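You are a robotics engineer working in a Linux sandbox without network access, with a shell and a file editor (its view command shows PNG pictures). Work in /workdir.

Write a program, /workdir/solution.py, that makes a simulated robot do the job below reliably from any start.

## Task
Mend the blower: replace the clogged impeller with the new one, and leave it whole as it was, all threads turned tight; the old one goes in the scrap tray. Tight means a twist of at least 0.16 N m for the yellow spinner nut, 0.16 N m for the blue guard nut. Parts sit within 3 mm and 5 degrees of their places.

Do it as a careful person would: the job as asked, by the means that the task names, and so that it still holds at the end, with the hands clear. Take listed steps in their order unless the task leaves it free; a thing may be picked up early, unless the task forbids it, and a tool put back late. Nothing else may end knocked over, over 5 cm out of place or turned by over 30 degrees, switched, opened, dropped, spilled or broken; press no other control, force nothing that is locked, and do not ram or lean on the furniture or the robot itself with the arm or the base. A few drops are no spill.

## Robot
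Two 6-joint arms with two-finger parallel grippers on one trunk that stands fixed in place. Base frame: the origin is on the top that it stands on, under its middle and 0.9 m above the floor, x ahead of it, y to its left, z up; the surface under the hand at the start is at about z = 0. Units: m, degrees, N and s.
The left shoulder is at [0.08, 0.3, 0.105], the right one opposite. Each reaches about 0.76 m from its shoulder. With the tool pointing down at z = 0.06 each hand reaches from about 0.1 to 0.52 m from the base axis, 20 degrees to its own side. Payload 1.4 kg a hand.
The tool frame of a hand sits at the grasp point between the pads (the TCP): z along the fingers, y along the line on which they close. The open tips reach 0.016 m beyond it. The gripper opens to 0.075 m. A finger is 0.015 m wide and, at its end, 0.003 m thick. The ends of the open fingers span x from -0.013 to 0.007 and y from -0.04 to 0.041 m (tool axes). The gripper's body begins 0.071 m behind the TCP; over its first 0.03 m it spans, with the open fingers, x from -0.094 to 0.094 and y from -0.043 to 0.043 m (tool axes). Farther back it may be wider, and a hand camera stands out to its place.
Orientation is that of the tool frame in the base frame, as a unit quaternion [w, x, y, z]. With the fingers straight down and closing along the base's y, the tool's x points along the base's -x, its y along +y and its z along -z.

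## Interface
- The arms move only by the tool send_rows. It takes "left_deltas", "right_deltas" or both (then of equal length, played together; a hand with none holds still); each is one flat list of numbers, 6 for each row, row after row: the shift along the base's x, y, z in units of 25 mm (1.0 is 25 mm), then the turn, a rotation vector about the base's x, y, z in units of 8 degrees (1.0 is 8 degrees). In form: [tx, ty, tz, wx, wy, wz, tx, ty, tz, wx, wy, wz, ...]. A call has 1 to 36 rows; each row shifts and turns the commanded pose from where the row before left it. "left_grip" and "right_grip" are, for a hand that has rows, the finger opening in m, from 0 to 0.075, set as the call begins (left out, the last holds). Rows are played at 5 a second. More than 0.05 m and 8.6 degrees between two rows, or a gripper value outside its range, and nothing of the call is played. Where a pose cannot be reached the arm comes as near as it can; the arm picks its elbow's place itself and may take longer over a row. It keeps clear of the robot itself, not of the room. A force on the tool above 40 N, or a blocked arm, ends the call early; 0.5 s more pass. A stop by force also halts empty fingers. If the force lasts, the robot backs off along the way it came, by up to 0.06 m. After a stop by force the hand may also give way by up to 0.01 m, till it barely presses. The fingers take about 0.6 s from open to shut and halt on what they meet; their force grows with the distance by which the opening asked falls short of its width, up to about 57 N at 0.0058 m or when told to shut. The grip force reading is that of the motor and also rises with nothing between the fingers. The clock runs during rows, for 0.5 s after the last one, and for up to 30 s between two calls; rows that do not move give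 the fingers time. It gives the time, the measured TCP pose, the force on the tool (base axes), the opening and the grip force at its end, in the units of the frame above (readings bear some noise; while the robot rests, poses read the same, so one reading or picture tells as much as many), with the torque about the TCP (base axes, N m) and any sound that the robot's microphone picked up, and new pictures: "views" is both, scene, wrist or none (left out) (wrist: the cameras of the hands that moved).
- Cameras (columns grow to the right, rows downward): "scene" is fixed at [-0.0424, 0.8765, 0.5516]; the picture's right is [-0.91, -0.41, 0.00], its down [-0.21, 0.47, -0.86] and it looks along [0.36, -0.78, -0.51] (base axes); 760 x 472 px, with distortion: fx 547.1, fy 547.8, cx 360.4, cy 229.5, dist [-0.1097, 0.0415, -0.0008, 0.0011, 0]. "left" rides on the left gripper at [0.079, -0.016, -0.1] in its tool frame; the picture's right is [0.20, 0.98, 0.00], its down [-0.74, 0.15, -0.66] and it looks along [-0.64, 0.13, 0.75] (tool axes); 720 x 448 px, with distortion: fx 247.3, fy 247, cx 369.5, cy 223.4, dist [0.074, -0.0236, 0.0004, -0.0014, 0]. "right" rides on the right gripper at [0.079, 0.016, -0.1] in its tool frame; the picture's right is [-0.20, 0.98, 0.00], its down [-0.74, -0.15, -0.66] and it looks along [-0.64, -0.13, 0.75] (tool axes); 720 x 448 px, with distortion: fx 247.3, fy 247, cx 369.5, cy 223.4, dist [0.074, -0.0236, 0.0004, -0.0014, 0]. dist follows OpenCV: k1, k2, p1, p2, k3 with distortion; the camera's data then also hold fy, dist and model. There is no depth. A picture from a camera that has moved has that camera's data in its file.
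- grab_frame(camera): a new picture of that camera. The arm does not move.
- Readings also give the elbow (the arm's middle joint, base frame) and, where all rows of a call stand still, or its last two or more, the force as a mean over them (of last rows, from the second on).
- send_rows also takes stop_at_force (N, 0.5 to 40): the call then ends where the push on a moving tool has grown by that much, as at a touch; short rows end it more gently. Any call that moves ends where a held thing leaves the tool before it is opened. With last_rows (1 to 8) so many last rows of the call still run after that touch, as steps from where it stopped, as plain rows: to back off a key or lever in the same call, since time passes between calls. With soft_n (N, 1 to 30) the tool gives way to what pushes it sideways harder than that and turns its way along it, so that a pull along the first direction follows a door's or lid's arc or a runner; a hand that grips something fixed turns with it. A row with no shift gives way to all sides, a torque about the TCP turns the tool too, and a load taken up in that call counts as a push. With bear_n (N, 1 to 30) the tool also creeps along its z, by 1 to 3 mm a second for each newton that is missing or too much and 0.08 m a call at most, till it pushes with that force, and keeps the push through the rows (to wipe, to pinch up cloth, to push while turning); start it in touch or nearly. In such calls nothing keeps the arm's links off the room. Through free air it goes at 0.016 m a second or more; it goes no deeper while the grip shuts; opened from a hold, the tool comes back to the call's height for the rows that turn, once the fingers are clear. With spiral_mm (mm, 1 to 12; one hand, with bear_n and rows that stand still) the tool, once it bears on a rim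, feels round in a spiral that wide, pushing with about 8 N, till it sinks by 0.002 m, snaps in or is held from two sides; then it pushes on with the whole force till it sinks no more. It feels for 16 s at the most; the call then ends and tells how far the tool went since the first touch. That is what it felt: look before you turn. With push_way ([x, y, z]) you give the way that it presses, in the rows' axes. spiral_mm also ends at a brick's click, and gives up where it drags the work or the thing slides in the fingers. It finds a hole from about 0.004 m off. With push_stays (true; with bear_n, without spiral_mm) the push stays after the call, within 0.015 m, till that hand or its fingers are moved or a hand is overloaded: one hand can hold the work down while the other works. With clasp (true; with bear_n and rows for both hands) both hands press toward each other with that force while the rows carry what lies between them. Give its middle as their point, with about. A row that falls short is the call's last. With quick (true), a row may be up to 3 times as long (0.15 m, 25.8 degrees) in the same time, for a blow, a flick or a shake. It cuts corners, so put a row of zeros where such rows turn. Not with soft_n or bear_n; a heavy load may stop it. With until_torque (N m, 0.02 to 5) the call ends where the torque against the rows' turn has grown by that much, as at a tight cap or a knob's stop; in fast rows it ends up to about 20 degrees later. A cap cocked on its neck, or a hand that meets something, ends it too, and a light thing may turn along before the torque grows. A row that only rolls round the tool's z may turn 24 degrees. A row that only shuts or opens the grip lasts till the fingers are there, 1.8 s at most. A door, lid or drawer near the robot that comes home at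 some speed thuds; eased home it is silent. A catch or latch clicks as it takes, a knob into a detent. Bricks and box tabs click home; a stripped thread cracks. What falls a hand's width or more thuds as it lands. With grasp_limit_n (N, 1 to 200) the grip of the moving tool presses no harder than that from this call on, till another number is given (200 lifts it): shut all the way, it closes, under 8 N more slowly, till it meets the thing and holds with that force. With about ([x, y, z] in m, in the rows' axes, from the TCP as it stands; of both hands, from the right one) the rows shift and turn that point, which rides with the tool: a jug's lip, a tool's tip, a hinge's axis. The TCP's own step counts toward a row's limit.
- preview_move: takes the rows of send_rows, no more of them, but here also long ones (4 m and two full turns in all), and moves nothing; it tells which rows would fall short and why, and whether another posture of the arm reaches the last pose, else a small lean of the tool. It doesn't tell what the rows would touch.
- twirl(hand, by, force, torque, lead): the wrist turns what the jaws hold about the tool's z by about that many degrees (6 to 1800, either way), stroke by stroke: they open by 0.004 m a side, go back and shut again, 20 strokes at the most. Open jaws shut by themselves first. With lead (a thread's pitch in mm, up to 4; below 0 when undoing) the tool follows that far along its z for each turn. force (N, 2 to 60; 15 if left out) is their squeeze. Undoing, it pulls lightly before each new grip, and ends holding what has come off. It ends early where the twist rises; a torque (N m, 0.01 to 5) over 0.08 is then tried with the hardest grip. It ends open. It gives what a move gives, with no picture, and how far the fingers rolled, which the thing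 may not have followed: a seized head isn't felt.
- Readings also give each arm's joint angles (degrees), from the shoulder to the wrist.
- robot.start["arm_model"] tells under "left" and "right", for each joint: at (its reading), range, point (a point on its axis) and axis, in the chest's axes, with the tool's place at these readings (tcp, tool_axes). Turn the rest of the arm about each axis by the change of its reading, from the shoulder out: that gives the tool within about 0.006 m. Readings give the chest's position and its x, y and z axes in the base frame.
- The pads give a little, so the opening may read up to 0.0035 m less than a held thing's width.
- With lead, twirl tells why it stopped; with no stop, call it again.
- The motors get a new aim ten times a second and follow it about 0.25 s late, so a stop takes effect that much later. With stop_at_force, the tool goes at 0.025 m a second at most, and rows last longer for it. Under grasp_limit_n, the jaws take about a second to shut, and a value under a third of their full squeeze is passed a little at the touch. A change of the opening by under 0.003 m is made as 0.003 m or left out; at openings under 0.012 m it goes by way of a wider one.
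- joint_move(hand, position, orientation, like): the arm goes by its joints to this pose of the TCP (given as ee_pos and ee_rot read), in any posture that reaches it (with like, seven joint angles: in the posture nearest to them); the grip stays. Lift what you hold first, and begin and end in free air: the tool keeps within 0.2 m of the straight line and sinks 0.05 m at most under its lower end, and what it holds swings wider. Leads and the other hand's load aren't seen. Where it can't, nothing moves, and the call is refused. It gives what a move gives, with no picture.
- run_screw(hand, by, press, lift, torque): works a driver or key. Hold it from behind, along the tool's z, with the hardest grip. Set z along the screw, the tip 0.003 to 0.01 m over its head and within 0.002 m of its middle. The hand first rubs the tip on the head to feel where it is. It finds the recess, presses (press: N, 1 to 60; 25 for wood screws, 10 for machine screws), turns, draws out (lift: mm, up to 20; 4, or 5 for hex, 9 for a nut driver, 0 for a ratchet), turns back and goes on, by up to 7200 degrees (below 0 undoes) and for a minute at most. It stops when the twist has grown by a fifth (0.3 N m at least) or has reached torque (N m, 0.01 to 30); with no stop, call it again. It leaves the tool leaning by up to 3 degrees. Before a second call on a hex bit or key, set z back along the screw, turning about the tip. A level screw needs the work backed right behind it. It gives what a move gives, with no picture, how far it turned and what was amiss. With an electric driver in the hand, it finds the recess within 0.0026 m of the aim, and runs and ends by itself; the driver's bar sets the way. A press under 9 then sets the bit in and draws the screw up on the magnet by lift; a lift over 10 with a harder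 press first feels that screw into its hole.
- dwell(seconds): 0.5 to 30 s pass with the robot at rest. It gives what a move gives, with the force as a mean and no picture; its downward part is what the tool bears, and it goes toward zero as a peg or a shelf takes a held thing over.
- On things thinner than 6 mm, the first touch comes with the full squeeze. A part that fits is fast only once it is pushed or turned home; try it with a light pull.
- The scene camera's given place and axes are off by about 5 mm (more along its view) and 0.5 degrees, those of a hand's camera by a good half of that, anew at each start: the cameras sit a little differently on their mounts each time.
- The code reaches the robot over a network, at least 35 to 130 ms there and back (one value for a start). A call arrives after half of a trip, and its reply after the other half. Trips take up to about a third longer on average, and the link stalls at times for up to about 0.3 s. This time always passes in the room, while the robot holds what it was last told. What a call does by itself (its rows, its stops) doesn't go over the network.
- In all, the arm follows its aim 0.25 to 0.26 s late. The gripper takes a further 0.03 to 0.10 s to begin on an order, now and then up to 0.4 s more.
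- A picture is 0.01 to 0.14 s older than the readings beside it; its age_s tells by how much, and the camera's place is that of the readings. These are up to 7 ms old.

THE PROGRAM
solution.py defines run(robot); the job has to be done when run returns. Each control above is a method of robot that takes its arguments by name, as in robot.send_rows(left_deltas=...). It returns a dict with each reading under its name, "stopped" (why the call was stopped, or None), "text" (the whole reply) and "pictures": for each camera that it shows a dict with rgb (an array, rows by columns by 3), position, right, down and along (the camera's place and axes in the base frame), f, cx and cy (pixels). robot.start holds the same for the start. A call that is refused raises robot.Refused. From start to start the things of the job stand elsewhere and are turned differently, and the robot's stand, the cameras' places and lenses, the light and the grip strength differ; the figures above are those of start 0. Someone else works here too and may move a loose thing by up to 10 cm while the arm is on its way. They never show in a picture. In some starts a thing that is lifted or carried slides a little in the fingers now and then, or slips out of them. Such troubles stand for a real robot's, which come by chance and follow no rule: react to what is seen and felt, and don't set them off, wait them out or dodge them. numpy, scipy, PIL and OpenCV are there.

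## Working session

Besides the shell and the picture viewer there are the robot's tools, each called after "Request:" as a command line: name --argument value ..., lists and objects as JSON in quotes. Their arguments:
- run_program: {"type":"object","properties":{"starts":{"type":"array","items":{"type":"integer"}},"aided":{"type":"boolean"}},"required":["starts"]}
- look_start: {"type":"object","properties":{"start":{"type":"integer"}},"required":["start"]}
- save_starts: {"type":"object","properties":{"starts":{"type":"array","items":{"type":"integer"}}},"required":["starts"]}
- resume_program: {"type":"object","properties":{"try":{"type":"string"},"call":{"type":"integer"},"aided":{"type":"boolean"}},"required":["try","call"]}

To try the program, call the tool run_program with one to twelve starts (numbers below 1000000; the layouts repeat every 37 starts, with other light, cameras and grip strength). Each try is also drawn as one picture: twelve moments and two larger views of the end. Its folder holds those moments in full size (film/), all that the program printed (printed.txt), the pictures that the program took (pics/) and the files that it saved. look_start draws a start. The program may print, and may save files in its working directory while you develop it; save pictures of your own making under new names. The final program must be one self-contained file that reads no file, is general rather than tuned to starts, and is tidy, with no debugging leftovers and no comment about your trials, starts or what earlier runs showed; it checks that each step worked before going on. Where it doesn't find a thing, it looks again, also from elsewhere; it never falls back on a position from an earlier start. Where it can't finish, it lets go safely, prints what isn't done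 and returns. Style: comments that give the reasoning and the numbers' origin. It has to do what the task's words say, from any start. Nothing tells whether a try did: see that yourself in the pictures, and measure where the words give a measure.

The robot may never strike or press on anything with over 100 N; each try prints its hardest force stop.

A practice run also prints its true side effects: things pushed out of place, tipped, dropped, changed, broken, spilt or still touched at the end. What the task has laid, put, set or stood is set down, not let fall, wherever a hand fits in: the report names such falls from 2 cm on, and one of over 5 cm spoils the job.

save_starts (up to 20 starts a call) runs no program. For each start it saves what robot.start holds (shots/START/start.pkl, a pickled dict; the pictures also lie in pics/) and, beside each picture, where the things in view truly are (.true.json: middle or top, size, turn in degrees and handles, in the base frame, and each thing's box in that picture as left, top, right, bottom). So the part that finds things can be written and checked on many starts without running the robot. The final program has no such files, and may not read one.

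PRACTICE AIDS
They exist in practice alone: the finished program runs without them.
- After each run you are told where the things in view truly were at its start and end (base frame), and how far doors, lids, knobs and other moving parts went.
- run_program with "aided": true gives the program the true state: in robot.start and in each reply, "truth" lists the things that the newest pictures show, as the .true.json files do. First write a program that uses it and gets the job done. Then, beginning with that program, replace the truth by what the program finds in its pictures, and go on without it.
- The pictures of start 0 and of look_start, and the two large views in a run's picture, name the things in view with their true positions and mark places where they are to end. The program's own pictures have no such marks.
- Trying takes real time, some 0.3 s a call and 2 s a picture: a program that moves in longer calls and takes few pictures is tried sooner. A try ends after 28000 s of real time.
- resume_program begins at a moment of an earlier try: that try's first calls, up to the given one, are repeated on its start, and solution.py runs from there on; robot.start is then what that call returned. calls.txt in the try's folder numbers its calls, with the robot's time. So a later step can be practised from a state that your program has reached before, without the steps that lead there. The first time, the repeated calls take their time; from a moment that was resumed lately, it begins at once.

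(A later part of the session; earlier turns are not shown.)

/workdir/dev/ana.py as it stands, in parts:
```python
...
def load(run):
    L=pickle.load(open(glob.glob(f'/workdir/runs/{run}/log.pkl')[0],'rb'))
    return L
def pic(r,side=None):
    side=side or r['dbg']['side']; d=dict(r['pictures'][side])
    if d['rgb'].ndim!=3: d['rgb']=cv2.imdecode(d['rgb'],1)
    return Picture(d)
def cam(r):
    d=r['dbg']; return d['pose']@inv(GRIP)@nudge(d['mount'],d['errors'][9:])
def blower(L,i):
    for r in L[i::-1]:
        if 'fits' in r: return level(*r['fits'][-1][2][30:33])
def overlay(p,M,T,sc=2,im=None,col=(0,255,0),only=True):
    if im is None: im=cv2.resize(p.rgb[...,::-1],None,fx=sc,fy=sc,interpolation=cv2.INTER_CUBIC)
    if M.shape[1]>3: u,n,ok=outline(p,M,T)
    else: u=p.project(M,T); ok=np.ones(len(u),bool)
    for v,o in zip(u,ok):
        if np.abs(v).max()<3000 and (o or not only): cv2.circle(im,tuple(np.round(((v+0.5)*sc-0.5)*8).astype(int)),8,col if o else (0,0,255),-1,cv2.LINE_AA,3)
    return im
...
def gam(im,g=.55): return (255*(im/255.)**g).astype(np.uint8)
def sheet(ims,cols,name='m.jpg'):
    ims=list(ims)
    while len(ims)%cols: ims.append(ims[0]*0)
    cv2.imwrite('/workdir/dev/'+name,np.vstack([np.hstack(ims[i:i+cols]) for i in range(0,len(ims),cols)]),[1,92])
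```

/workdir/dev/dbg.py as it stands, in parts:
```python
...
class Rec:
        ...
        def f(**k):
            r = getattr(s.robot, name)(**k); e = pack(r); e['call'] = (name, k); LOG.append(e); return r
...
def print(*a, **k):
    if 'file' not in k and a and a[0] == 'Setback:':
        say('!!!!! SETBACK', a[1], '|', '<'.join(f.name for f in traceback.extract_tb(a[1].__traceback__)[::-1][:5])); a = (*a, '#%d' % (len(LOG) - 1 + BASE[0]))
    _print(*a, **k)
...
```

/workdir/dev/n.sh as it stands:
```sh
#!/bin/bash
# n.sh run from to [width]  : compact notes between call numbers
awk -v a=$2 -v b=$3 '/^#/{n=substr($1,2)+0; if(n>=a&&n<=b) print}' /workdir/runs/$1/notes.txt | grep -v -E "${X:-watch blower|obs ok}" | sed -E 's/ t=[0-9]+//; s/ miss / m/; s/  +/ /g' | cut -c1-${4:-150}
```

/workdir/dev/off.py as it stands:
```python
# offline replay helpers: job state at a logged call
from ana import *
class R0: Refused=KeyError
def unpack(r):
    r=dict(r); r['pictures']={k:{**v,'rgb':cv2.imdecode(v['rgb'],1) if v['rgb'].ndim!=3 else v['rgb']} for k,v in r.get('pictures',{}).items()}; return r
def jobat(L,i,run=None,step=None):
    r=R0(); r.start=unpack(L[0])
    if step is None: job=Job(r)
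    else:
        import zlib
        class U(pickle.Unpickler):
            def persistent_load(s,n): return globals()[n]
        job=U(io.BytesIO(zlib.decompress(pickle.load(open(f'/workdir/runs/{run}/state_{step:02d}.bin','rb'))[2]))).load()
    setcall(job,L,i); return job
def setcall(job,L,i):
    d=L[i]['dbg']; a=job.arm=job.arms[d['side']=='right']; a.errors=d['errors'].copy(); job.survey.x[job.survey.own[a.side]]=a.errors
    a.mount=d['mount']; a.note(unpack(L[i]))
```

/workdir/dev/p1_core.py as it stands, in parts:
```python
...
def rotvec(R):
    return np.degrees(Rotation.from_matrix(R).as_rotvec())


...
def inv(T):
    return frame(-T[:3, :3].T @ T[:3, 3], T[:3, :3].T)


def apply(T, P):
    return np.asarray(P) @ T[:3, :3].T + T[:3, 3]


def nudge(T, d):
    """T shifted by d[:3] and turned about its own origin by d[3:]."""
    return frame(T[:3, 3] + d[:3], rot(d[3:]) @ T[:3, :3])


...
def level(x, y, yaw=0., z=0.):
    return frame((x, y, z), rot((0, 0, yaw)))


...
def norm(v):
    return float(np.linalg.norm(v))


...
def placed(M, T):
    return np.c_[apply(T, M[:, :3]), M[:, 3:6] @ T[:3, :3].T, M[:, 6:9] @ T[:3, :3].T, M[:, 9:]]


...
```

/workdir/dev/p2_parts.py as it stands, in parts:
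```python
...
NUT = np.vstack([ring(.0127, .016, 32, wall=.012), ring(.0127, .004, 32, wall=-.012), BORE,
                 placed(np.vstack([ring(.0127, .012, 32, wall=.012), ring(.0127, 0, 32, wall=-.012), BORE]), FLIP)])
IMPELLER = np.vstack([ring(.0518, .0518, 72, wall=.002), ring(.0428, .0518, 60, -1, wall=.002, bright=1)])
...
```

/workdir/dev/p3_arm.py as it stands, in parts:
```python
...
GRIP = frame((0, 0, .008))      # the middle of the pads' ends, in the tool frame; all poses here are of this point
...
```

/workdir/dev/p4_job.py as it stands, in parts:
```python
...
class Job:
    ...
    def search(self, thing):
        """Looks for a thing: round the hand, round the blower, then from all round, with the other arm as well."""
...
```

Request:
run_program --starts '[7,8,10,12]' --aided true

```text
start 7: the program ran to its end; ended at 1013 s after 498 calls; force stops 0; side effects: none; picture: runs/014_start7/film.png
truly, at the start (base frame, m): spare hood blower middle [0.26, 0.133, 0.064], turned -68.0 degrees; new impeller middle [0.203, 0.352, 0.026], turned 85.0 degrees; grey inlet guard middle [0.25, 0.13, 0.128], turned -68.0 degrees; yellow spinner nut middle [0.25, 0.13, 0.093], turned -68.0 degrees; blue guard nut middle [0.213, 0.22, 0.129], turned -68.0 degrees; blue guard nut middle [0.287, 0.039, 0.129], turned -68.0 degrees; clogged impeller middle [0.25, 0.13, 0.075], turned -68.0 degrees; scrap tray top [0.438, 0.393, 0.004], turned -86.0 degrees; new grease filter middle [0.39, -0.293, 0.004], its own corners [[0.212, -0.033, 0.005], [0.212, -0.555, 0.005], [0.569, -0.555, 0.005], [0.569, -0.032, 0.005]], 100% lying open; new carbon filter middle [0.378, -0.305, 0.002], its own corners [[0.199, -0.045, 0.002], [0.2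, -0.567, 0.002], [0.557, -0.567, 0.002], [0.558, -0.044, 0.002]], 100% lying open; scrap tray middle [0.438, 0.393, 0.015], turned -86.0 degrees; saucepan middle [0.635, 0.28, 0.067], turned -90.0 degrees; scrubbing brush middle [0.665, -0.26, 0.042], turned -95.0 degrees; sponge middle [0.655, -0.393, 0.016]; washing-up liquid middle [0.68, -0.14, 0.113], turned -80.0 degrees; measuring jug middle [0.65, 0.56, 0.073], turned 110.0 degrees
truly, at the end (base frame, m): spare hood blower middle [0.259, 0.135, 0.064], turned -69.0 degrees; new impeller middle [0.25, 0.131, 0.075], turned 101.0 degrees; grey inlet guard middle [0.249, 0.13, 0.128], turned -69.0 degrees; yellow spinner nut middle [0.25, 0.131, 0.093], turned 125.0 degrees; blue guard nut middle [0.214, 0.222, 0.129], turned -78.0 degrees; blue guard nut middle [0.285, 0.039, 0.129], turned -103.0 degrees; clogged impeller middle [0.433, 0.392, 0.03], turned -36.0 degrees; scrap tray top [0.438, 0.393, 0.004], turned -86.0 degrees; scrap tray middle [0.438, 0.393, 0.015], turned -86.0 degrees; new carbon filter middle [0.378, -0.305, 0.002], its own corners [[0.199, -0.045, 0.002], [0.2, -0.567, 0.002], [0.557, -0.567, 0.002], [0.558, -0.044, 0.002]], 100% lying open; new grease filter middle [0.39, -0.293, 0.004], its own corners [[0.212, -0.033, 0.005], [0.212, -0.555, 0.005], [0.569, -0.555, 0.005], [0.569, -0.032, 0.005]], 100% lying open
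truly, parts that move: dial turns from 0 (shut) to 355 (open) degrees: 0 at the start, 0 to 0 on the way, 0 at the end
ended at step 12 1012.8

start 8: the program ran to its end; ended at 1043 s after 537 calls; force stops 0; side effects: none; picture: runs/014_start8/film.png
truly, at the start (base frame, m): spare hood blower middle [0.206, -0.1, 0.064], turned -102.0 degrees; new impeller middle [0.204, 0.211, 0.026], turned -43.0 degrees; grey inlet guard middle [0.196, -0.098, 0.128], turned -102.0 degrees; blue guard nut middle [0.216, -0.002, 0.129], turned -102.0 degrees; blue guard nut middle [0.176, -0.193, 0.129], turned -102.0 degrees; clogged impeller middle [0.196, -0.098, 0.075], turned -102.0 degrees; scrap tray top [0.39, 0.17, 0.004], turned -99.0 degrees; scrap tray middle [0.39, 0.17, 0.015], turned -99.0 degrees; measuring jug middle [0.65, 0.31, 0.073], turned 110.0 degrees; new grease filter middle [0.39, -0.543, 0.004], its own corners [[0.212, -0.283, 0.005], [0.212, -0.805, 0.005], [0.569, -0.805, 0.005], [0.569, -0.282, 0.005]], 100% lying open; new carbon filter middle [0.378, -0.555, 0.002], its own corners [[0.199, -0.295, 0.002], [0.2, -0.817, 0.002], [0.557, -0.817, 0.002], [0.558, -0.294, 0.002]], 100% lying open; washing-up liquid middle [0.68, -0.39, 0.113], turned -80.0 degrees; dial middle [0.7, -0.3, 0.048], turned to 0.0 degrees (shut 0.0, open 355.0); kitchen timer middle [0.7, -0.3, 0.017], turned -90.0 degrees; saucepan middle [0.635, 0.03, 0.067], turned -90.0 degrees; scrubbing brush middle [0.665, -0.51, 0.042], turned -95.0 degrees
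truly, at the end (base frame, m): spare hood blower middle [0.205, -0.099, 0.064], turned -102.0 degrees; new impeller middle [0.195, -0.097, 0.075], turned -139.0 degrees; grey inlet guard middle [0.195, -0.097, 0.128], turned -102.0 degrees; blue guard nut middle [0.175, -0.193, 0.129], turned 180.0 degrees; blue guard nut middle [0.216, -0.001, 0.129], turned -42.0 degrees; clogged impeller middle [0.392, 0.164, 0.03], turned -46.0 degrees; scrap tray top [0.39, 0.17, 0.004], turned -99.0 degrees; new carbon filter middle [0.378, -0.555, 0.002], its own corners [[0.199, -0.295, 0.002], [0.2, -0.817, 0.002], [0.557, -0.817, 0.002], [0.558, -0.294, 0.002]], 100% lying open; new grease filter middle [0.39, -0.543, 0.004], its own corners [[0.212, -0.283, 0.005], [0.212, -0.805, 0.005], [0.569, -0.805, 0.005], [0.569, -0.282, 0.005]], 100% lying open
truly, parts that move: dial turns from 0 (shut) to 355 (open) degrees: 0 at the start, 0 to 0 on the way, 0 at the end
ended at step 12 1043.2

start 10: the program ran to its end; ended at 1096 s after 550 calls; force stops 0; side effects: none; picture: runs/014_start10/film.png
truly, at the start (base frame, m): spare hood blower middle [0.348, -0.121, 0.064], turned -78.0 degrees; new impeller middle [0.187, 0.105, 0.026], turned 83.0 degrees; grey inlet guard middle [0.337, -0.123, 0.128], turned -78.0 degrees; yellow spinner nut middle [0.337, -0.123, 0.093], turned -78.0 degrees; blue guard nut middle [0.317, -0.027, 0.129], turned -78.0 degrees; blue guard nut middle [0.358, -0.219, 0.129], turned -78.0 degrees; clogged impeller middle [0.337, -0.123, 0.075], turned -78.0 degrees; scrap tray top [0.366, 0.123, 0.004], turned -89.0 degrees; measuring jug middle [0.6, 0.31, 0.073], turned 110.0 degrees; scrap tray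 middle [0.366, 0.123, 0.015], turned -89.0 degrees; washing-up liquid middle [0.63, -0.39, 0.113], turned -80.0 degrees; dial middle [0.65, -0.3, 0.048], turned to 0.0 degrees (shut 0.0, open 355.0); kitchen timer middle [0.65, -0.3, 0.017], turned -90.0 degrees; new grease filter middle [0.34, -0.543, 0.004], its own corners [[0.162, -0.283, 0.005], [0.162, -0.805, 0.005], [0.519, -0.805, 0.005], [0.519, -0.282, 0.005]], 100% lying open; saucepan middle [0.585, 0.03, 0.067], turned -90.0 degrees; new carbon filter middle [0.328, -0.555, 0.002], its own corners [[0.149, -0.295, 0.002], [0.15, -0.817, 0.002], [0.507, -0.817, 0.002], [0.508, -0.294, 0.002]], 100% lying open
truly, at the end (base frame, m): spare hood blower middle [0.349, -0.121, 0.064], turned -78.0 degrees; new impeller middle [0.339, -0.123, 0.075], turned 43.0 degrees; grey inlet guard middle [0.339, -0.123, 0.128], turned -78.0 degrees; yellow spinner nut middle [0.339, -0.123, 0.093], turned 6.0 degrees; blue guard nut middle [0.318, -0.027, 0.129], turned -92.0 degrees; blue guard nut middle [0.36, -0.218, 0.129], turned -47.0 degrees; clogged impeller middle [0.366, 0.122, 0.03], turned -37.0 degrees; scrap tray top [0.366, 0.123, 0.004], turned -89.0 degrees; new carbon filter middle [0.328, -0.555, 0.002], its own corners [[0.149, -0.295, 0.002], [0.15, -0.817, 0.002], [0.507, -0.817, 0.002], [0.508, -0.294, 0.002]], 100% lying open; new grease filter middle [0.34, -0.543, 0.004], its own corners [[0.162, -0.283, 0.005], [0.162, -0.805, 0.005], [0.519, -0.805, 0.005], [0.519, -0.282, 0.005]], 100% lying open
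truly, parts that move: dial turns from 0 (shut) to 355 (open) degrees: 0 at the start, 0 to 0 on the way, 0 at the end
ended at step 12 1096.2

start 12: the program ran to its end; ended at 1071 s after 554 calls; force stops 0; side effects: none; picture: runs/014_start12/film.png
truly, at the start (base frame, m): spare hood blower middle [0.263, 0.12, 0.064], turned -68.0 degrees; new impeller middle [0.198, 0.411, 0.026], turned 80.0 degrees; grey inlet guard middle [0.253, 0.116, 0.128], turned -68.0 degrees; yellow spinner nut middle [0.253, 0.116, 0.093], turned -68.0 degrees; blue guard nut middle [0.216, 0.207, 0.129], turned -68.0 degrees; blue guard nut middle [0.29, 0.026, 0.129], turned -68.0 degrees; clogged impeller middle [0.253, 0.116, 0.075], turned -68.0 degrees; scrap tray top [0.42, 0.355, 0.004], turned -89.0 degrees; new grease filter middle [0.39, -0.293, 0.004], its own corners [[0.212, -0.033, 0.005], [0.212, -0.555, 0.005], [0.569, -0.555, 0.005], [0.569, -0.032, 0.005]], 100% lying open; new carbon filter middle [0.378, -0.305, 0.002], its own corners [[0.199, -0.045, 0.002], [0.2, -0.567, 0.002], [0.557, -0.567, 0.002], [0.558, -0.044, 0.002]], 100% lying open; scrap tray middle [0.42, 0.355, 0.015], turned -89.0 degrees; saucepan middle [0.635, 0.28, 0.067], turned -90.0 degrees; scrubbing brush middle [0.665, -0.26, 0.042], turned -95.0 degrees; sponge middle [0.655, -0.393, 0.016]; washing-up liquid middle [0.68, -0.14, 0.113], turned -80.0 degrees; measuring jug middle [0.65, 0.56, 0.073], turned 110.0 degrees
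truly, at the end (base frame, m): spare hood blower middle [0.262, 0.124, 0.064], turned -68.0 degrees; new impeller middle [0.253, 0.12, 0.075], turned -44.0 degrees; grey inlet guard middle [0.253, 0.12, 0.128], turned -68.0 degrees; yellow spinner nut middle [0.253, 0.12, 0.093], turned 132.0 degrees; blue guard nut middle [0.216, 0.211, 0.129], turned 4.0 degrees; blue guard nut middle [0.29, 0.029, 0.129], turned 38.0 degrees; clogged impeller middle [0.417, 0.354, 0.03], turned -36.0 degrees; new carbon filter middle [0.378, -0.305, 0.002], its own corners [[0.199, -0.045, 0.002], [0.2, -0.567, 0.002], [0.557, -0.567, 0.002], [0.558, -0.044, 0.002]], 100% lying open; scrap tray middle [0.42, 0.355, 0.015], turned -89.0 degrees; new grease filter middle [0.39, -0.293, 0.004], its own corners [[0.212, -0.033, 0.005], [0.212, -0.555, 0.005], [0.569, -0.555, 0.005], [0.569, -0.032, 0.005]], 100% lying open
truly, parts that move: dial turns from 0 (shut) to 355 (open) degrees: 0 at the start, 0 to 0 on the way, 0 at the end
ended at step 12 1070.9
```

```bash
cd /workdir/dev; cat > rep.py <<'E'
import sys,re,glob,numpy as np
for d in sorted(sum((glob.glob('/workdir/runs/'+a+'*') for a in sys.argv[1:]),[])):
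    L=open(d+'/notes.txt').read().split('\n'); step=-1; S={}
    for l in L:
        m=re.search(r'===== (\d+)',l)
        if m: step=int(m[1])
        S.setdefault(step,[]).append(l)
    out=[]
    for s in (2,3,5):
        fr=[re.search(r'is_free (\w+) rise ([\d.]+) \[(\S+) (\S+)\]',l) for l in S.get(s,[])]; fr=[m for m in fr if m]
        out.append('off%d '%s+','.join('%s%s/%s'%(m[1][0],m[2][:3],m[3]) for m in fr))
    for s in (7,9): out.append('on%d x%d'%(s,sum('line_up<slide_on' in l for l in S.get(s,[]))))
    for s in (8,10,11):
        mz=[float(re.search(r'Mz (\S+)',l)[1]) for l in S.get(s,[]) if 'stroke<tighten' in l]
        fr=[re.search(r'is_free (\w+) rise ([\d.]+) \[(\S+) (\S+)\]',l) for l in S.get(s,[])]; fr=[m for m in fr if m]
        out.append('nut%d %s n%d %s'%(s,','.join(m[1][0]+m[3] for m in fr),len(mz),mz[-2:]))
    F=[(np.linalg.norm([float(x) for x in m[1].split()]),l.split()[0]) for l in L for m in [re.search(r' F \[([^\]]+)\]',l)] if m]
    print(d.split('/')[-1],'|',' | '.join(out[:3])); print('    ',' | '.join(out[3:]))
    sh=[float(m[1]) for l in L for m in [re.search(r'held share (\S+)',l)] if m]; ob=[float(m[1]) for l in L for m in [re.search(r'obs ok share (\S+)',l)] if m]
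    print('     Fmax %.0f %s'%max(F),'obsFAIL',[l.split()[0] for l in L if 'obs FAIL' in l][:12],'held<.6: %d/%d'%(sum(s<.6 for s in sh),len(sh)),'obs<.55: %d/%d'%(sum(s<.55 for s in ob),len(ob)))
    for l in L:
        if 'SETBACK' in l or 'Traceback' in l: print('     ',l[:150])
E
python3 rep.py 014
```

```text
014_start10 | off2 F5.6/0.0,T6.0/3.9 | off3 F5.6/0.2,T6.3/3.9 | off5 F5.8/0.1,T6.5/4.0
     on7 x1 | on9 x1 | nut8 F0.1 n11 [0.4, 0.41] | nut10 F0.3 n9 [0.34, 0.54] | nut11 T3.3,T3.0,F0.0 n10 [0.41, 0.43]
     Fmax 12 #282 obsFAIL ['#209', '#209'] held<.6: 3/47 obs<.55: 0/129
014_start12 | off2 F5.7/0.0,F6.1/0.2,T6.5/3.6 | off3 F5.8/-0.0,T6.2/3.6 | off5 F5.9/0.1,T6.6/3.3
     on7 x1 | on9 x1 | nut8 F0.1 n13 [0.46, 0.43] | nut10 F-0.2 n10 [0.39, 0.43] | nut11 F0.4 n11 [0.44, 0.37]
     Fmax 14 #296 obsFAIL ['#244', '#249', '#254', '#259'] held<.6: 0/34 obs<.55: 1/136
014_start7 | off2 F5.7/0.1,T6.1/3.1 | off3 T6.0/3.7 | off5 F5.9/0.0,T6.6/2.6
     on7 x1 | on9 x1 | nut8 F0.0 n15 [0.39, 0.48] | nut10 F-0.2 n11 [0.4, 0.51] | nut11 F0.1 n12 [0.41, 0.46]
     Fmax 15 #116 obsFAIL [] held<.6: 0/33 obs<.55: 0/123
014_start8 | off2 F5.8/0.1,T6.2/3.6 | off3 T6.0/4.0 | off5 F5.9/0.1,T6.6/3.4
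     on7 x1 | on9 x2 | nut8 F0.1 n12 [0.35, 0.52] | nut10 F0.2 n11 [0.39, 0.44] | nut11 F0.2 n11 [0.4, 0.41]
     Fmax 29 #113 obsFAIL ['#214'] held<.6: 0/38 obs<.55: 0/127
```

```bash
cd /workdir/dev; X='obs ok' ./n.sh 014_start8 106 116 150; echo; X='xx' ./n.sh 014_start8 214 214 130; echo;  X='xx' ./n.sh 014_start10 209 209 130; echo; X='xx' ./n.sh 014_start12 244 262 130 | grep -E 'obs|spot|watch'
```

```text
#106 is_free<unscrew r [217.1 0.1 142.1] y146 l15 m[-1.0 0.0 -0.2 0.1 0.2 -0.2] F [-1.4 -0.7 -1.9] Mz 0.00 w24.6 P 
#107 is_free<unscrew r [217.1 1.0 144.0] y146 l15 m[-1.0 0.8 -0.2 0.3 0.1 -0.1] F [-0.1 -1.7 -0.8] Mz 0.02 w24.6 P 
#107 is_free True rise 6.06 [4.0 3.8]
#108 unscrew<take_off r [217.4 1.4 155.6] y63 l15 m[-0.5 1.1 -0.5 0.3 0.1 0.1] F [0.5 0.2 -0.1] Mz 0.01 w24.6 P 
#108 held share 1.00 n 30 chi 0 [-1.1 0.2 -0.0 0.0 1.0 -0.0] to seat [-0.9 0.9 21.7 -0.9 0.5 -15.7] tilt 1.0 est-truth [1.1 3.3 0.2] yaw 63/-164 tilt 
#109 travel<free_spot r [217.5 1.5 198.7] y62 l15 m[0.0 0.0 -1.3 -0.0 -0.1 -0.1] F [-1.9 -2.7 -2.3] Mz 0.01 w24.6 
#110 travel<free_spot r [405.5 -171.2 200.7] y20 l16 m[0.3 -0.1 0.7 0.0 -0.1 -0.2] F [0.5 -0.4 1.1] Mz 0.00 w24.6 P 
#111 travel<park r [405.1 -170.6 54.2] y20 l16 m[-0.1 0.6 0.8 -0.1 -0.0 -0.1] F [0.4 -0.2 0.6] Mz 0.01 w24.6 P 
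#111 held share 0.87 n 26 chi 0 [0.0 0.1 0.0 0.1 -0.6 -0.0] to seat [187.0 -170.7 -79.8 0.4 -0.5 -57.8] tilt 0.6 est-truth [1.8 1.6 -1.3] yaw 20/154 t
#112 put_down<park r [402.9 -170.9 26.6] y20 l15 m[-2.4 0.3 6.2 0.2 0.4 -0.3] F [12.6 2.5 23.1] Mz 0.09 w24.6 
#113 lower<put_down r [402.5 -170.7 25.9] y20 l15 m[-2.8 0.5 7.5 0.3 0.5 -0.3] F [13.9 2.7 24.9] Mz 0.15 w24.6 
#114 let_go<put_down r [404.9 -170.1 29.2] y20 l16 m[-0.5 1.1 3.4 0.5 -0.0 -0.3] F [7.4 1.7 12.7] Mz 0.04 w24.6 
#115 let_go<put_down r [404.6 -170.1 28.4] y20 l16 m[-0.7 1.1 2.5 0.5 0.2 -0.2] F [3.9 0.5 9.9] Mz 0.03 w41.6 
#116 let_go<put_down r [406.0 -170.8 44.2] y21 l16 m[0.6 0.4 -1.7 0.1 -0.1 0.0] F [2.4 0.2 -1.5] Mz 0.03 w41.6 

#214 let_go<put_down r [392.6 165.4 91.5] y55 l34 m[-0.7 0.5 -1.9 -0.4 0.1 0.0] F [-2.7 -2.8 -1.8] Mz -0.01 w41.6 P 
#214 obs FAIL share 0.32 n 24 chi 11 [-2.1 -5.2 1.7 -0.2 -0.5 1.6] [396.2 169.5 55.0 4.0]
#214 spot clogged impeller None 0.00 
#214 watch clogged impeller False est-truth [4.2 5.5 -0.0] yaw 55/-46 tilt 0

#209 travel<approach r [190.2 107.3 90.2] y72 l20 m[0.3 -1.4 0.2 -0.1 -0.2 -0.1] F [-0.9 -1.9 -1.8] Mz 0.02 w42.0 P 
#209 obs FAIL share 0.32 n 24 chi 4 [7.1 -3.5 -0.7 -0.2 -0.0 -0.1] [189.9 108.6 0.1 0.0]
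#209 spot new impeller [182.6 109.6 0.0] 71.00 est-truth [-4.4 4.5 4.7] yaw 0/83 tilt 0
#209 obs FAIL share 0.19 n 14 chi 0 [-3.8 -8.1 -0.1 -0.0 -0.0 0.2] [182.6 109.6 0.0 0.0]
#209 watch new impeller False est-truth [2.9 3.6 0.0] yaw 0/83 tilt 0

#244 obs FAIL share 0.44 n 27 chi 1 [-0.0 0.9 0.6 -0.0 -0.0 -0.0] [196.9 411.6 -0.5 -0.3]
#244 spot new impeller None 0.00 
#244 watch new impeller False est-truth [-1.1 0.6 -0.3] yaw -1/80 tilt 0
#246 obs ok share 0.90 n 66 chi 0 [1.2 0.6 0.3 -0.0 -0.1 -0.0] [195.9 411.3 -0.5 -0.4]
#246 watch new impeller True est-truth [-2.1 0.3 -0.4] yaw -1/80 tilt 0
#248 obs ok share 0.61 n 46 chi 1 [-0.6 0.8 0.8 -0.1 -0.1 0.0] [196.4 410.7 -0.6 -0.7]
#248 watch new impeller True est-truth [-1.6 -0.3 -0.7] yaw -1/80 tilt 0
#249 obs FAIL share 0.45 n 28 chi 0 [-1.0 0.3 0.4 -0.0 -0.0 -0.0] [196.4 410.7 -0.6 -0.7]
#249 spot new impeller None 0.00 
#249 watch new impeller False est-truth [-1.6 -0.3 -0.7] yaw -1/80 tilt 0
#251 obs ok share 0.92 n 67 chi 0 [0.4 -1.2 -0.1 -0.0 -0.0 0.0] [196.0 411.7 -0.6 -0.7]
#251 watch new impeller True est-truth [-2.0 0.7 -0.7] yaw -1/80 tilt 0
#253 obs ok share 0.81 n 61 chi 2 [-0.7 0.4 0.1 -0.2 -0.2 -0.0] [196.6 411.4 -0.5 -0.7]
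#253 watch new impeller True est-truth [-1.4 0.4 -0.7] yaw -1/80 tilt 0
#254 obs FAIL share 0.45 n 29 chi 0 [-0.9 0.8 0.3 -0.0 -0.0 -0.0] [196.6 411.4 -0.5 -0.7]
#254 spot new impeller None 0.00 
#254 watch new impeller False est-truth [-1.4 0.4 -0.7] yaw -1/80 tilt 0
#256 obs ok share 0.90 n 66 chi 0 [0.5 0.1 -0.0 -0.0 -0.0 0.0] [196.1 411.4 -0.5 -0.7]
#256 watch new impeller True est-truth [-1.9 0.4 -0.7] yaw -1/80 tilt 0
#258 obs ok share 0.78 n 60 chi 1 [-0.6 0.6 0.4 -0.1 -0.2 -0.0] [196.6 411.0 -0.5 -0.8]
#258 watch new impeller True est-truth [-1.4 -0.0 -0.8] yaw -0/80 tilt 0
#259 obs FAIL share 0.44 n 28 chi 0 [-0.8 0.3 0.2 -0.1 -0.1 -0.0] [196.6 411.0 -0.5 -0.8]
#259 spot new impeller None 0.00 
#259 watch new impeller False est-truth [-1.4 -0.0 -0.8] yaw -0/80 tilt 0
#261 obs ok share 0.92 n 69 chi 0 [0.4 -0.5 -0.3 -0.0 -0.0 0.0] [196.2 411.4 -0.5 -0.7]
#261 watch new impeller True est-truth [-1.8 0.4 -0.7] yaw -0/80 tilt 0
```

```bash
cd /workdir/dev; a=$(grep -m1 '===== 11' ../runs/014_start10/notes.txt | cut -d' ' -f1 | tr -d '#'); X='obs ok' ./n.sh 014_start10 $((a+8)) $((a+62)) 160 | grep -vE 'observe<|settle<|travel<'
```

```text
#443 watch blower True est-truth [2.6 -1.7 -85.0] yaw -77/6 tilt 0
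#443 held share 0.63 n 17 chi 0 [-0.0 0.3 0.3 0.1 0.9 -0.0] to seat [1.4 2.4 32.5 8.0 0.3 -171.2] tilt 5.3 est-truth [1.8 1.1 -4.1] yaw 111/-1 tilt 6
#445 watch blower True est-truth [2.3 -1.7 -85.0] yaw -77/6 tilt 0
#445 held share 0.63 n 17 chi 0 [-0.3 -0.0 -0.5 -0.0 -0.4 0.0] to seat [0.8 1.2 14.0 0.5 -0.1 -171.5] tilt 0.4 est-truth [1.5 1.8 -4.5] yaw 111/-1 tilt 3
#447 watch blower True est-truth [2.5 -1.9 -85.0] yaw -77/6 tilt 0
#447 held share 0.63 n 17 chi 0 [-0.0 -0.0 0.0 -0.0 -0.0 0.0] to seat [1.1 1.4 11.5 0.4 -0.1 -171.1] tilt 0.3 est-truth [1.1 1.9 -4.0] yaw 112/-1 tilt 3
#449 watch blower True est-truth [2.7 -1.8 -85.0] yaw -77/6 tilt 0
#449 held share 0.63 n 17 chi 0 [0.0 0.0 -0.0 0.0 -0.1 -0.0] to seat [1.7 0.4 11.2 0.5 0.1 -171.1] tilt 0.4 est-truth [1.8 1.9 -4.3] yaw 112/-1 tilt 3
#450 line_up<start_thread r [364.6 -222.2 142.5] y111 l5 m[1.3 -1.2 -0.7 0.0 0.3 0.2] F [2.9 1.3 1.3] Mz 0.00 w23.2 
#451 lower<start_thread r [363.9 -222.2 140.2] y112 l5 m[0.5 -1.2 -1.4 -0.1 0.4 0.3] F [2.4 0.1 1.5] Mz -0.02 w23.2 
#452 lower<start_thread r [364.2 -222.5 138.3] y111 l5 m[1.1 -1.9 -1.8 -0.1 0.5 0.4] F [1.4 0.1 1.7] Mz 0.00 w23.2 
#453 lower<start_thread r [363.7 -221.0 136.8] y111 l5 m[0.9 -1.0 -1.8 -0.1 0.3 0.1] F [2.5 0.5 1.8] Mz -0.01 w23.2 
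#454 lower<start_thread r [363.6 -221.2 136.7] y111 l5 m[1.0 -1.2 -0.5 -0.1 0.1 0.1] F [0.9 0.1 3.1] Mz -0.02 w23.2 
#455 lower<start_thread r [363.5 -221.2 136.5] y111 l5 m[0.9 -1.3 0.8 -0.0 -0.3 0.1] F [1.3 -0.7 5.9] Mz 0.06 w23.2 
#456 lower<start_thread r [363.7 -221.6 136.3] y111 l5 m[1.3 -1.8 2.1 -0.1 -0.4 -0.0] F [0.0 0.1 7.0] Mz -0.02 w23.2 
#457 watch blower True est-truth [2.5 -1.3 -85.0] yaw -77/6 tilt 0
#457 held share 0.78 n 21 chi 0 [0.1 0.0 0.1 0.0 -0.0 -0.0] to seat [1.7 -0.2 2.8 1.1 -0.2 -171.8] tilt 0.7 est-truth [1.1 3.0 -4.7] yaw 111/-2 tilt 2
#458 stroke<start_thread r [360.7 -221.7 136.7] y70 l5 m[-1.6 -0.9 1.5 -0.2 0.1 0.5] F [1.3 0.1 4.2] Mz 0.01 w23.2 
#459 stroke<start_thread r [361.4 -213.6 135.7] y-92 l4 m[-0.6 3.6 1.0 0.8 -0.7 0.3] F [-2.4 -1.7 2.4] Mz -0.03 w23.2 P 
#460 is_free<start_thread r [360.8 -215.7 138.3] y-93 l5 m[-1.2 1.4 0.6 0.4 -0.5 0.2] F [-1.5 0.1 -0.7] Mz 0.01 w23.2 P 
#461 is_free<start_thread r [360.9 -215.5 139.6] y-93 l5 m[-1.1 1.7 -0.1 0.4 -0.4 0.2] F [-1.6 0.0 -0.9] Mz 0.00 w23.2 P 
#461 is_free True rise 5.43 [3.3 3.9]
#467 watch blower True est-truth [3.0 -1.6 -85.0] yaw -77/6 tilt 0
#467 held share 0.70 n 19 chi 0 [0.3 -0.2 0.1 -0.1 -0.1 0.0] to seat [2.1 0.7 32.4 7.5 2.1 -177.2] tilt 5.0 est-truth [2.9 2.3 -3.1] yaw 105/-8 tilt 6
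#469 watch blower True est-truth [2.7 -1.4 -85.0] yaw -77/6 tilt 0
#469 held share 0.63 n 17 chi 0 [-0.2 -0.1 -0.2 -0.0 0.1 0.0] to seat [1.4 0.8 13.5 0.3 -0.4 -177.6] tilt 0.3 est-truth [1.6 2.8 -4.0] yaw 105/-8 tilt 2
#472 watch blower True est-truth [2.4 -1.0 -85.0] yaw -77/6 tilt 0
#472 held share 0.56 n 15 chi 0 [0.2 0.0 0.2 0.0 0.0 -0.0] to seat [1.2 0.6 10.6 -0.0 -0.4 -177.6] tilt 0.3 est-truth [1.2 3.1 -3.9] yaw 105/-8 tilt 2
#474 watch blower True est-truth [2.2 -0.8 -85.0] yaw -77/6 tilt 0
#474 held share 0.52 n 14 chi 0 [-0.1 -0.1 -0.1 -0.0 -0.0 0.0] to seat [1.3 0.5 10.6 0.0 -0.4 -177.7] tilt 0.2 est-truth [1.2 3.1 -3.9] yaw 105/-8 tilt 2
#475 line_up<start_thread r [363.2 -219.6 143.7] y105 l5 m[0.7 0.3 0.4 0.0 -0.0 0.2] F [0.6 0.3 0.1] Mz 0.00 w23.2 
#476 lower<start_thread r [363.2 -219.8 141.8] y105 l5 m[0.6 0.1 0.0 0.0 0.1 0.1] F [0.6 1.6 -0.6] Mz 0.00 w23.2 
#477 lower<start_thread r [362.7 -220.3 139.9] y105 l5 m[0.4 -0.4 -0.4 -0.1 0.3 0.1] F [1.7 0.1 0.6] Mz 0.00 w23.2 
#478 lower<start_thread r [362.6 -219.5 138.8] y105 l5 m[0.3 0.3 0.0 -0.1 0.3 0.2] F [1.4 1.1 0.1] Mz 0.03 w23.2 
#479 lower<start_thread r [363.0 -220.0 137.3] y105 l5 m[0.8 -0.0 0.0 -0.2 0.4 0.2] F [2.5 1.0 1.0] Mz 0.00 w23.2 
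#480 lower<start_thread r [363.0 -220.3 136.8] y105 l5 m[1.0 -0.4 1.0 -0.1 0.4 0.2] F [1.4 0.8 6.0] Mz 0.01 w23.2 
#481 lower<start_thread r [362.6 -220.5 136.5] y105 l5 m[0.8 -0.8 2.2 0.1 -0.0 0.1] F [1.0 0.1 8.5] Mz 0.01 w23.2 
#482 watch blower True est-truth [2.4 -0.7 -85.0] yaw -77/6 tilt 0
#482 held share 0.63 n 17 chi 0 [-0.2 0.1 -0.1 0.0 -0.0 -0.0] to seat [1.3 0.6 2.9 0.9 -0.1 -177.7] tilt 0.6 est-truth [2.3 3.3 -4.6] yaw 105/-8 tilt 2
#483 stroke<start_thread r [359.9 -221.4 136.4] y64 l5 m[-1.7 -1.3 1.2 -0.5 0.3 0.7] F [-2.4 -0.7 1.0] Mz 0.04 w23.2 
#484 stroke<start_thread r [361.2 -213.9 136.1] y-87 l5 m[-0.3 2.8 1.3 0.6 -0.5 0.4] F [1.2 -0.2 4.7] Mz 0.00 w23.2 P 
#485 is_free<start_thread r [360.1 -214.5 137.3] y-87 l5 m[-1.4 2.1 -0.9 0.4 -0.4 0.4] F [-0.3 0.0 0.0] Mz 0.02 w23.2 P 
#486 is_free<start_thread r [360.2 -214.4 139.6] y-87 l5 m[-1.4 2.2 -0.5 0.4 -0.3 0.4] F [-1.2 -0.8 -0.9] Mz -0.02 w23.2 P 
#486 is_free True rise 5.47 [3.0 3.5]
#490 watch blower True est-truth [2.4 -0.5 -85.0] yaw -77/6 tilt 0
#490 held share 0.78 n 21 chi 0 [0.2 -0.0 0.0 0.0 -0.2 0.0] to seat [1.0 2.4 33.1 7.4 2.2 -177.2] tilt 5.0 est-truth [1.6 3.2 -3.4] yaw 106/-7 tilt 6
#492 watch blower True est-truth [1.9 -0.2 -85.0] yaw -77/6 tilt 0
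#492 held share 0.56 n 15 chi 0 [-0.2 -0.1 -0.1 -0.0 0.1 0.0] to seat [1.3 2.6 13.1 0.4 -0.5 -177.3] tilt 0.4 est-truth [1.1 3.9 -3.4] yaw 106/-7 tilt 2
```

```bash
cd /workdir/dev; X='xx' ./n.sh 014_start10 430 441 165 | grep -vE 'observe<|settle<'; cat > v9.py <<'E'
from off import *
ims=[]
L=load('014_start8')
for i in (111,117):
    p=pic(L[i]); ims.append(gam(p.rgb[...,::-1].copy(),.7))
L=load('014_start12')
for i in (244,):
    p=pic(L[i]); f=L[i]['fits'][0]; ims.append(overlay(p,placed(IMPELLER,level(*f[2][34:38])),cam(L[i]),1))
L=load('014_start10')
for i in (209,):
    p=pic(L[i]); f=L[i]['fits'][0]; ims.append(overlay(p,placed(IMPELLER,level(*f[2][34:38])),cam(L[i]),1))
sheet(ims,2)
E
python3 v9.py
```

```text
#430 let_go<screw_on r [318.3 -26.4 154.9] y54 l20 m[-0.1 -0.5 -0.2 0.2 -0.1 0.4] F [-0.7 -0.8 -1.3] Mz 0.00 w42.0 
#431 let_go<screw_on r [319.4 -25.4 195.9] y54 l20 m[0.9 0.6 0.8 0.1 0.0 0.5] F [-1.4 -1.7 -1.6] Mz 0.02 w42.0 P 
#431 ===== 11 screw the second guard nut on tight
#432 travel<approach r [79.2 -595.1 199.6] y-86 l12 m[-0.8 -0.4 -0.4 0.1 -0.2 0.3] F [-0.4 3.1 -1.8] Mz -0.02 w42.0 
#433 travel<approach r [79.9 -594.9 74.1] y-86 l5 m[-0.2 -0.2 0.5 0.0 -0.4 0.1] F [0.8 -0.5 1.3] Mz -0.04 w42.0 P 
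#433 obs ok share 0.93 n 43 chi 2 [8.3 -0.7 -0.1 0.0 -0.0 0.1] [80.4 -587.6 -85.8 0.2]
#433 watch blue nut True est-truth [-6.6 -9.6 0.2] yaw -86/163 tilt 0
#434 travel<approach r [78.2 -586.5 36.9] y-86 l5 m[-2.2 1.1 1.3 0.1 -0.3 0.3] F [-0.2 -0.1 1.6] Mz 0.00 w42.0 P 
#434 obs ok share 0.89 n 40 chi 1 [-1.2 -0.4 -0.5 0.0 0.0 -0.0] [80.8 -588.5 -85.8 0.4]
#434 watch blue nut True est-truth [-6.2 -10.5 0.4] yaw -86/163 tilt 0
#435 approach<pick r [80.6 -588.0 14.7] y-85 l5 m[-0.2 0.5 0.8 -0.1 -0.2 0.5] F [-0.5 -1.6 3.6] Mz 0.00 w42.0 
#436 pick<take r [80.9 -587.8 14.4] y-85 l5 m[0.1 0.7 0.5 -0.1 -0.2 0.6] F [-0.2 -0.6 1.2] Mz 0.02 w23.2 
#437 lift<pick r [80.2 -586.6 37.3] y-85 l5 m[-0.6 1.9 -1.6 0.1 -0.2 0.5] F [0.7 -0.4 -1.5] Mz 0.01 w23.2 P 
#437 held share 0.81 n 22 chi 0 [-0.9 0.2 -1.1 0.1 -0.5 -0.0] to seat [-280.8 -370.5 -96.0 -0.4 0.0 -8.2] tilt 0.4 est-truth [-5.4 -10.0 1.5] yaw -85/162 tilt 1
#438 travel<line_up r [79.8 -586.7 198.4] y-85 l12 m[-0.4 -0.1 -1.6 0.2 -0.0 0.1] F [0.2 2.2 -2.3] Mz 0.02 w23.2 
#439 travel<line_up r [363.4 -227.3 199.3] y109 l13 m[1.3 -8.4 -0.7 0.0 0.4 -2.5] F [2.2 -0.5 0.3] Mz 0.01 w23.2 
#440 travel<line_up r [361.0 -219.7 198.9] y111 l13 m[-1.1 -0.8 -1.1 0.1 0.2 -0.0] F [-1.4 -0.2 -1.5] Mz 0.00 w23.2 
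#441 travel<line_up r [360.4 -217.8 166.5] y111 l6 m[-1.6 1.0 0.7 -0.0 0.1 0.1] F [-2.5 -0.5 -1.2] Mz -0.01 w23.2 
```

View /workdir/dev/m.jpg

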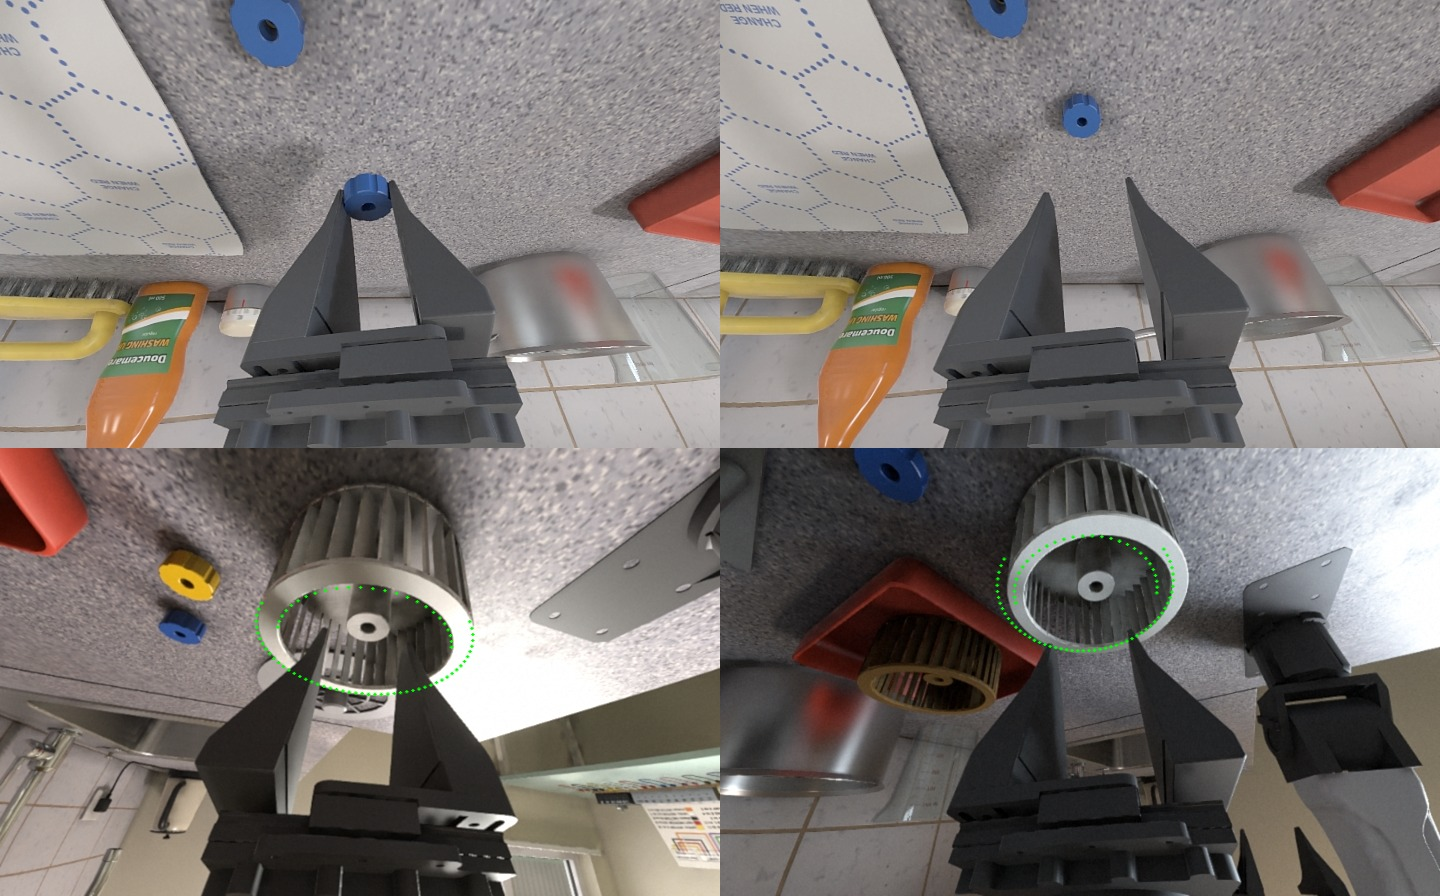

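```bash
cd /workdir/dev; cat > v9.py <<'E'
from off import *
L=load('014_start8')
for i in (112,113):
    r=L[i]; F=np.array(r['right_wrist_force']); M=np.array(r['right_moment']); T=r['dbg']['pose']@inv(GRIP)
    r0=np.cross(F,M)/(F@F)
    for lam in (0,.05,.1,.15): p=T[:3,3]+r0+lam*F/norm(F); print(i,'world',p*1000,'grip',apply(inv(r['dbg']['pose']),p)*1000,'blower',apply(inv(blower(L,i)),p)*1000)
L=load('014_start10'); ims=[]
for i in (437,443,457,490):
    r=L[i]; p=pic(r); d=r['dbg']; eye=inv(GRIP)@nudge(d['mount'],d['errors'][9:])
    print(i,r['held'][:3,3]*1000,rotvec(r['held'][:3,:3]@np.diag([-1,1,-1])))
    im=overlay(p,placed(NUT,r['held']),eye,6); ims.append(gam(im[150*6:250*6,315*6:425*6],.6))
sheet(ims,2)
E
python3 v9.py; ls ../runs/014_start8/film
```

```text
112 world [ 272.01 -204.41  108.19] grip [ 108.08   14.57 -114.14] blower [-91.5  -94.53 108.19]
112 world [ 295.85 -199.68  151.89] grip [  73.36   11.14 -149.96] blower [ -82.03 -116.91  151.89]
112 world [ 319.68 -194.95  195.59] grip [  38.65    7.71 -185.78] blower [ -72.56 -139.29  195.59]
112 world [ 343.52 -190.22  239.29] grip [   3.93    4.28 -221.6 ] blower [ -63.09 -161.67  239.29]
113 world [ 271.49 -202.87  109.06] grip [ 107.51   16.09 -115.35] blower [-90.11 -93.71 109.06]
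113 world [ 295.75 -198.16  152.52] grip [  72.54   12.59 -150.91] blower [ -80.57 -116.51  152.52]
113 world [ 320.02 -193.45  195.99] grip [  37.56    9.08 -186.46] blower [ -71.02 -139.31  195.99]
113 world [ 344.28 -188.74  239.45] grip [   2.58    5.58 -222.02] blower [ -61.48 -162.11  239.45]
437 [-0.37  0.17 12.91] [ 0.31  4.54 -0.01]
443 [-0.42  0.44 13.25] [ 0.44  5.47 -0.06]
457 [-0.67  0.42 12.85] [ 0.41  5.05 -0.03]
490 [-0.38  0.29 12.88] [ 0.36  4.91 -0.02]
00_0s.png
01_47s.png
02_85s.png
03_128s.png
04_180s.png
05_254s.png
06_317s.png
07_438s.png
08_619s.png
09_764s.png
10_896s.png
11_1043s.png
```

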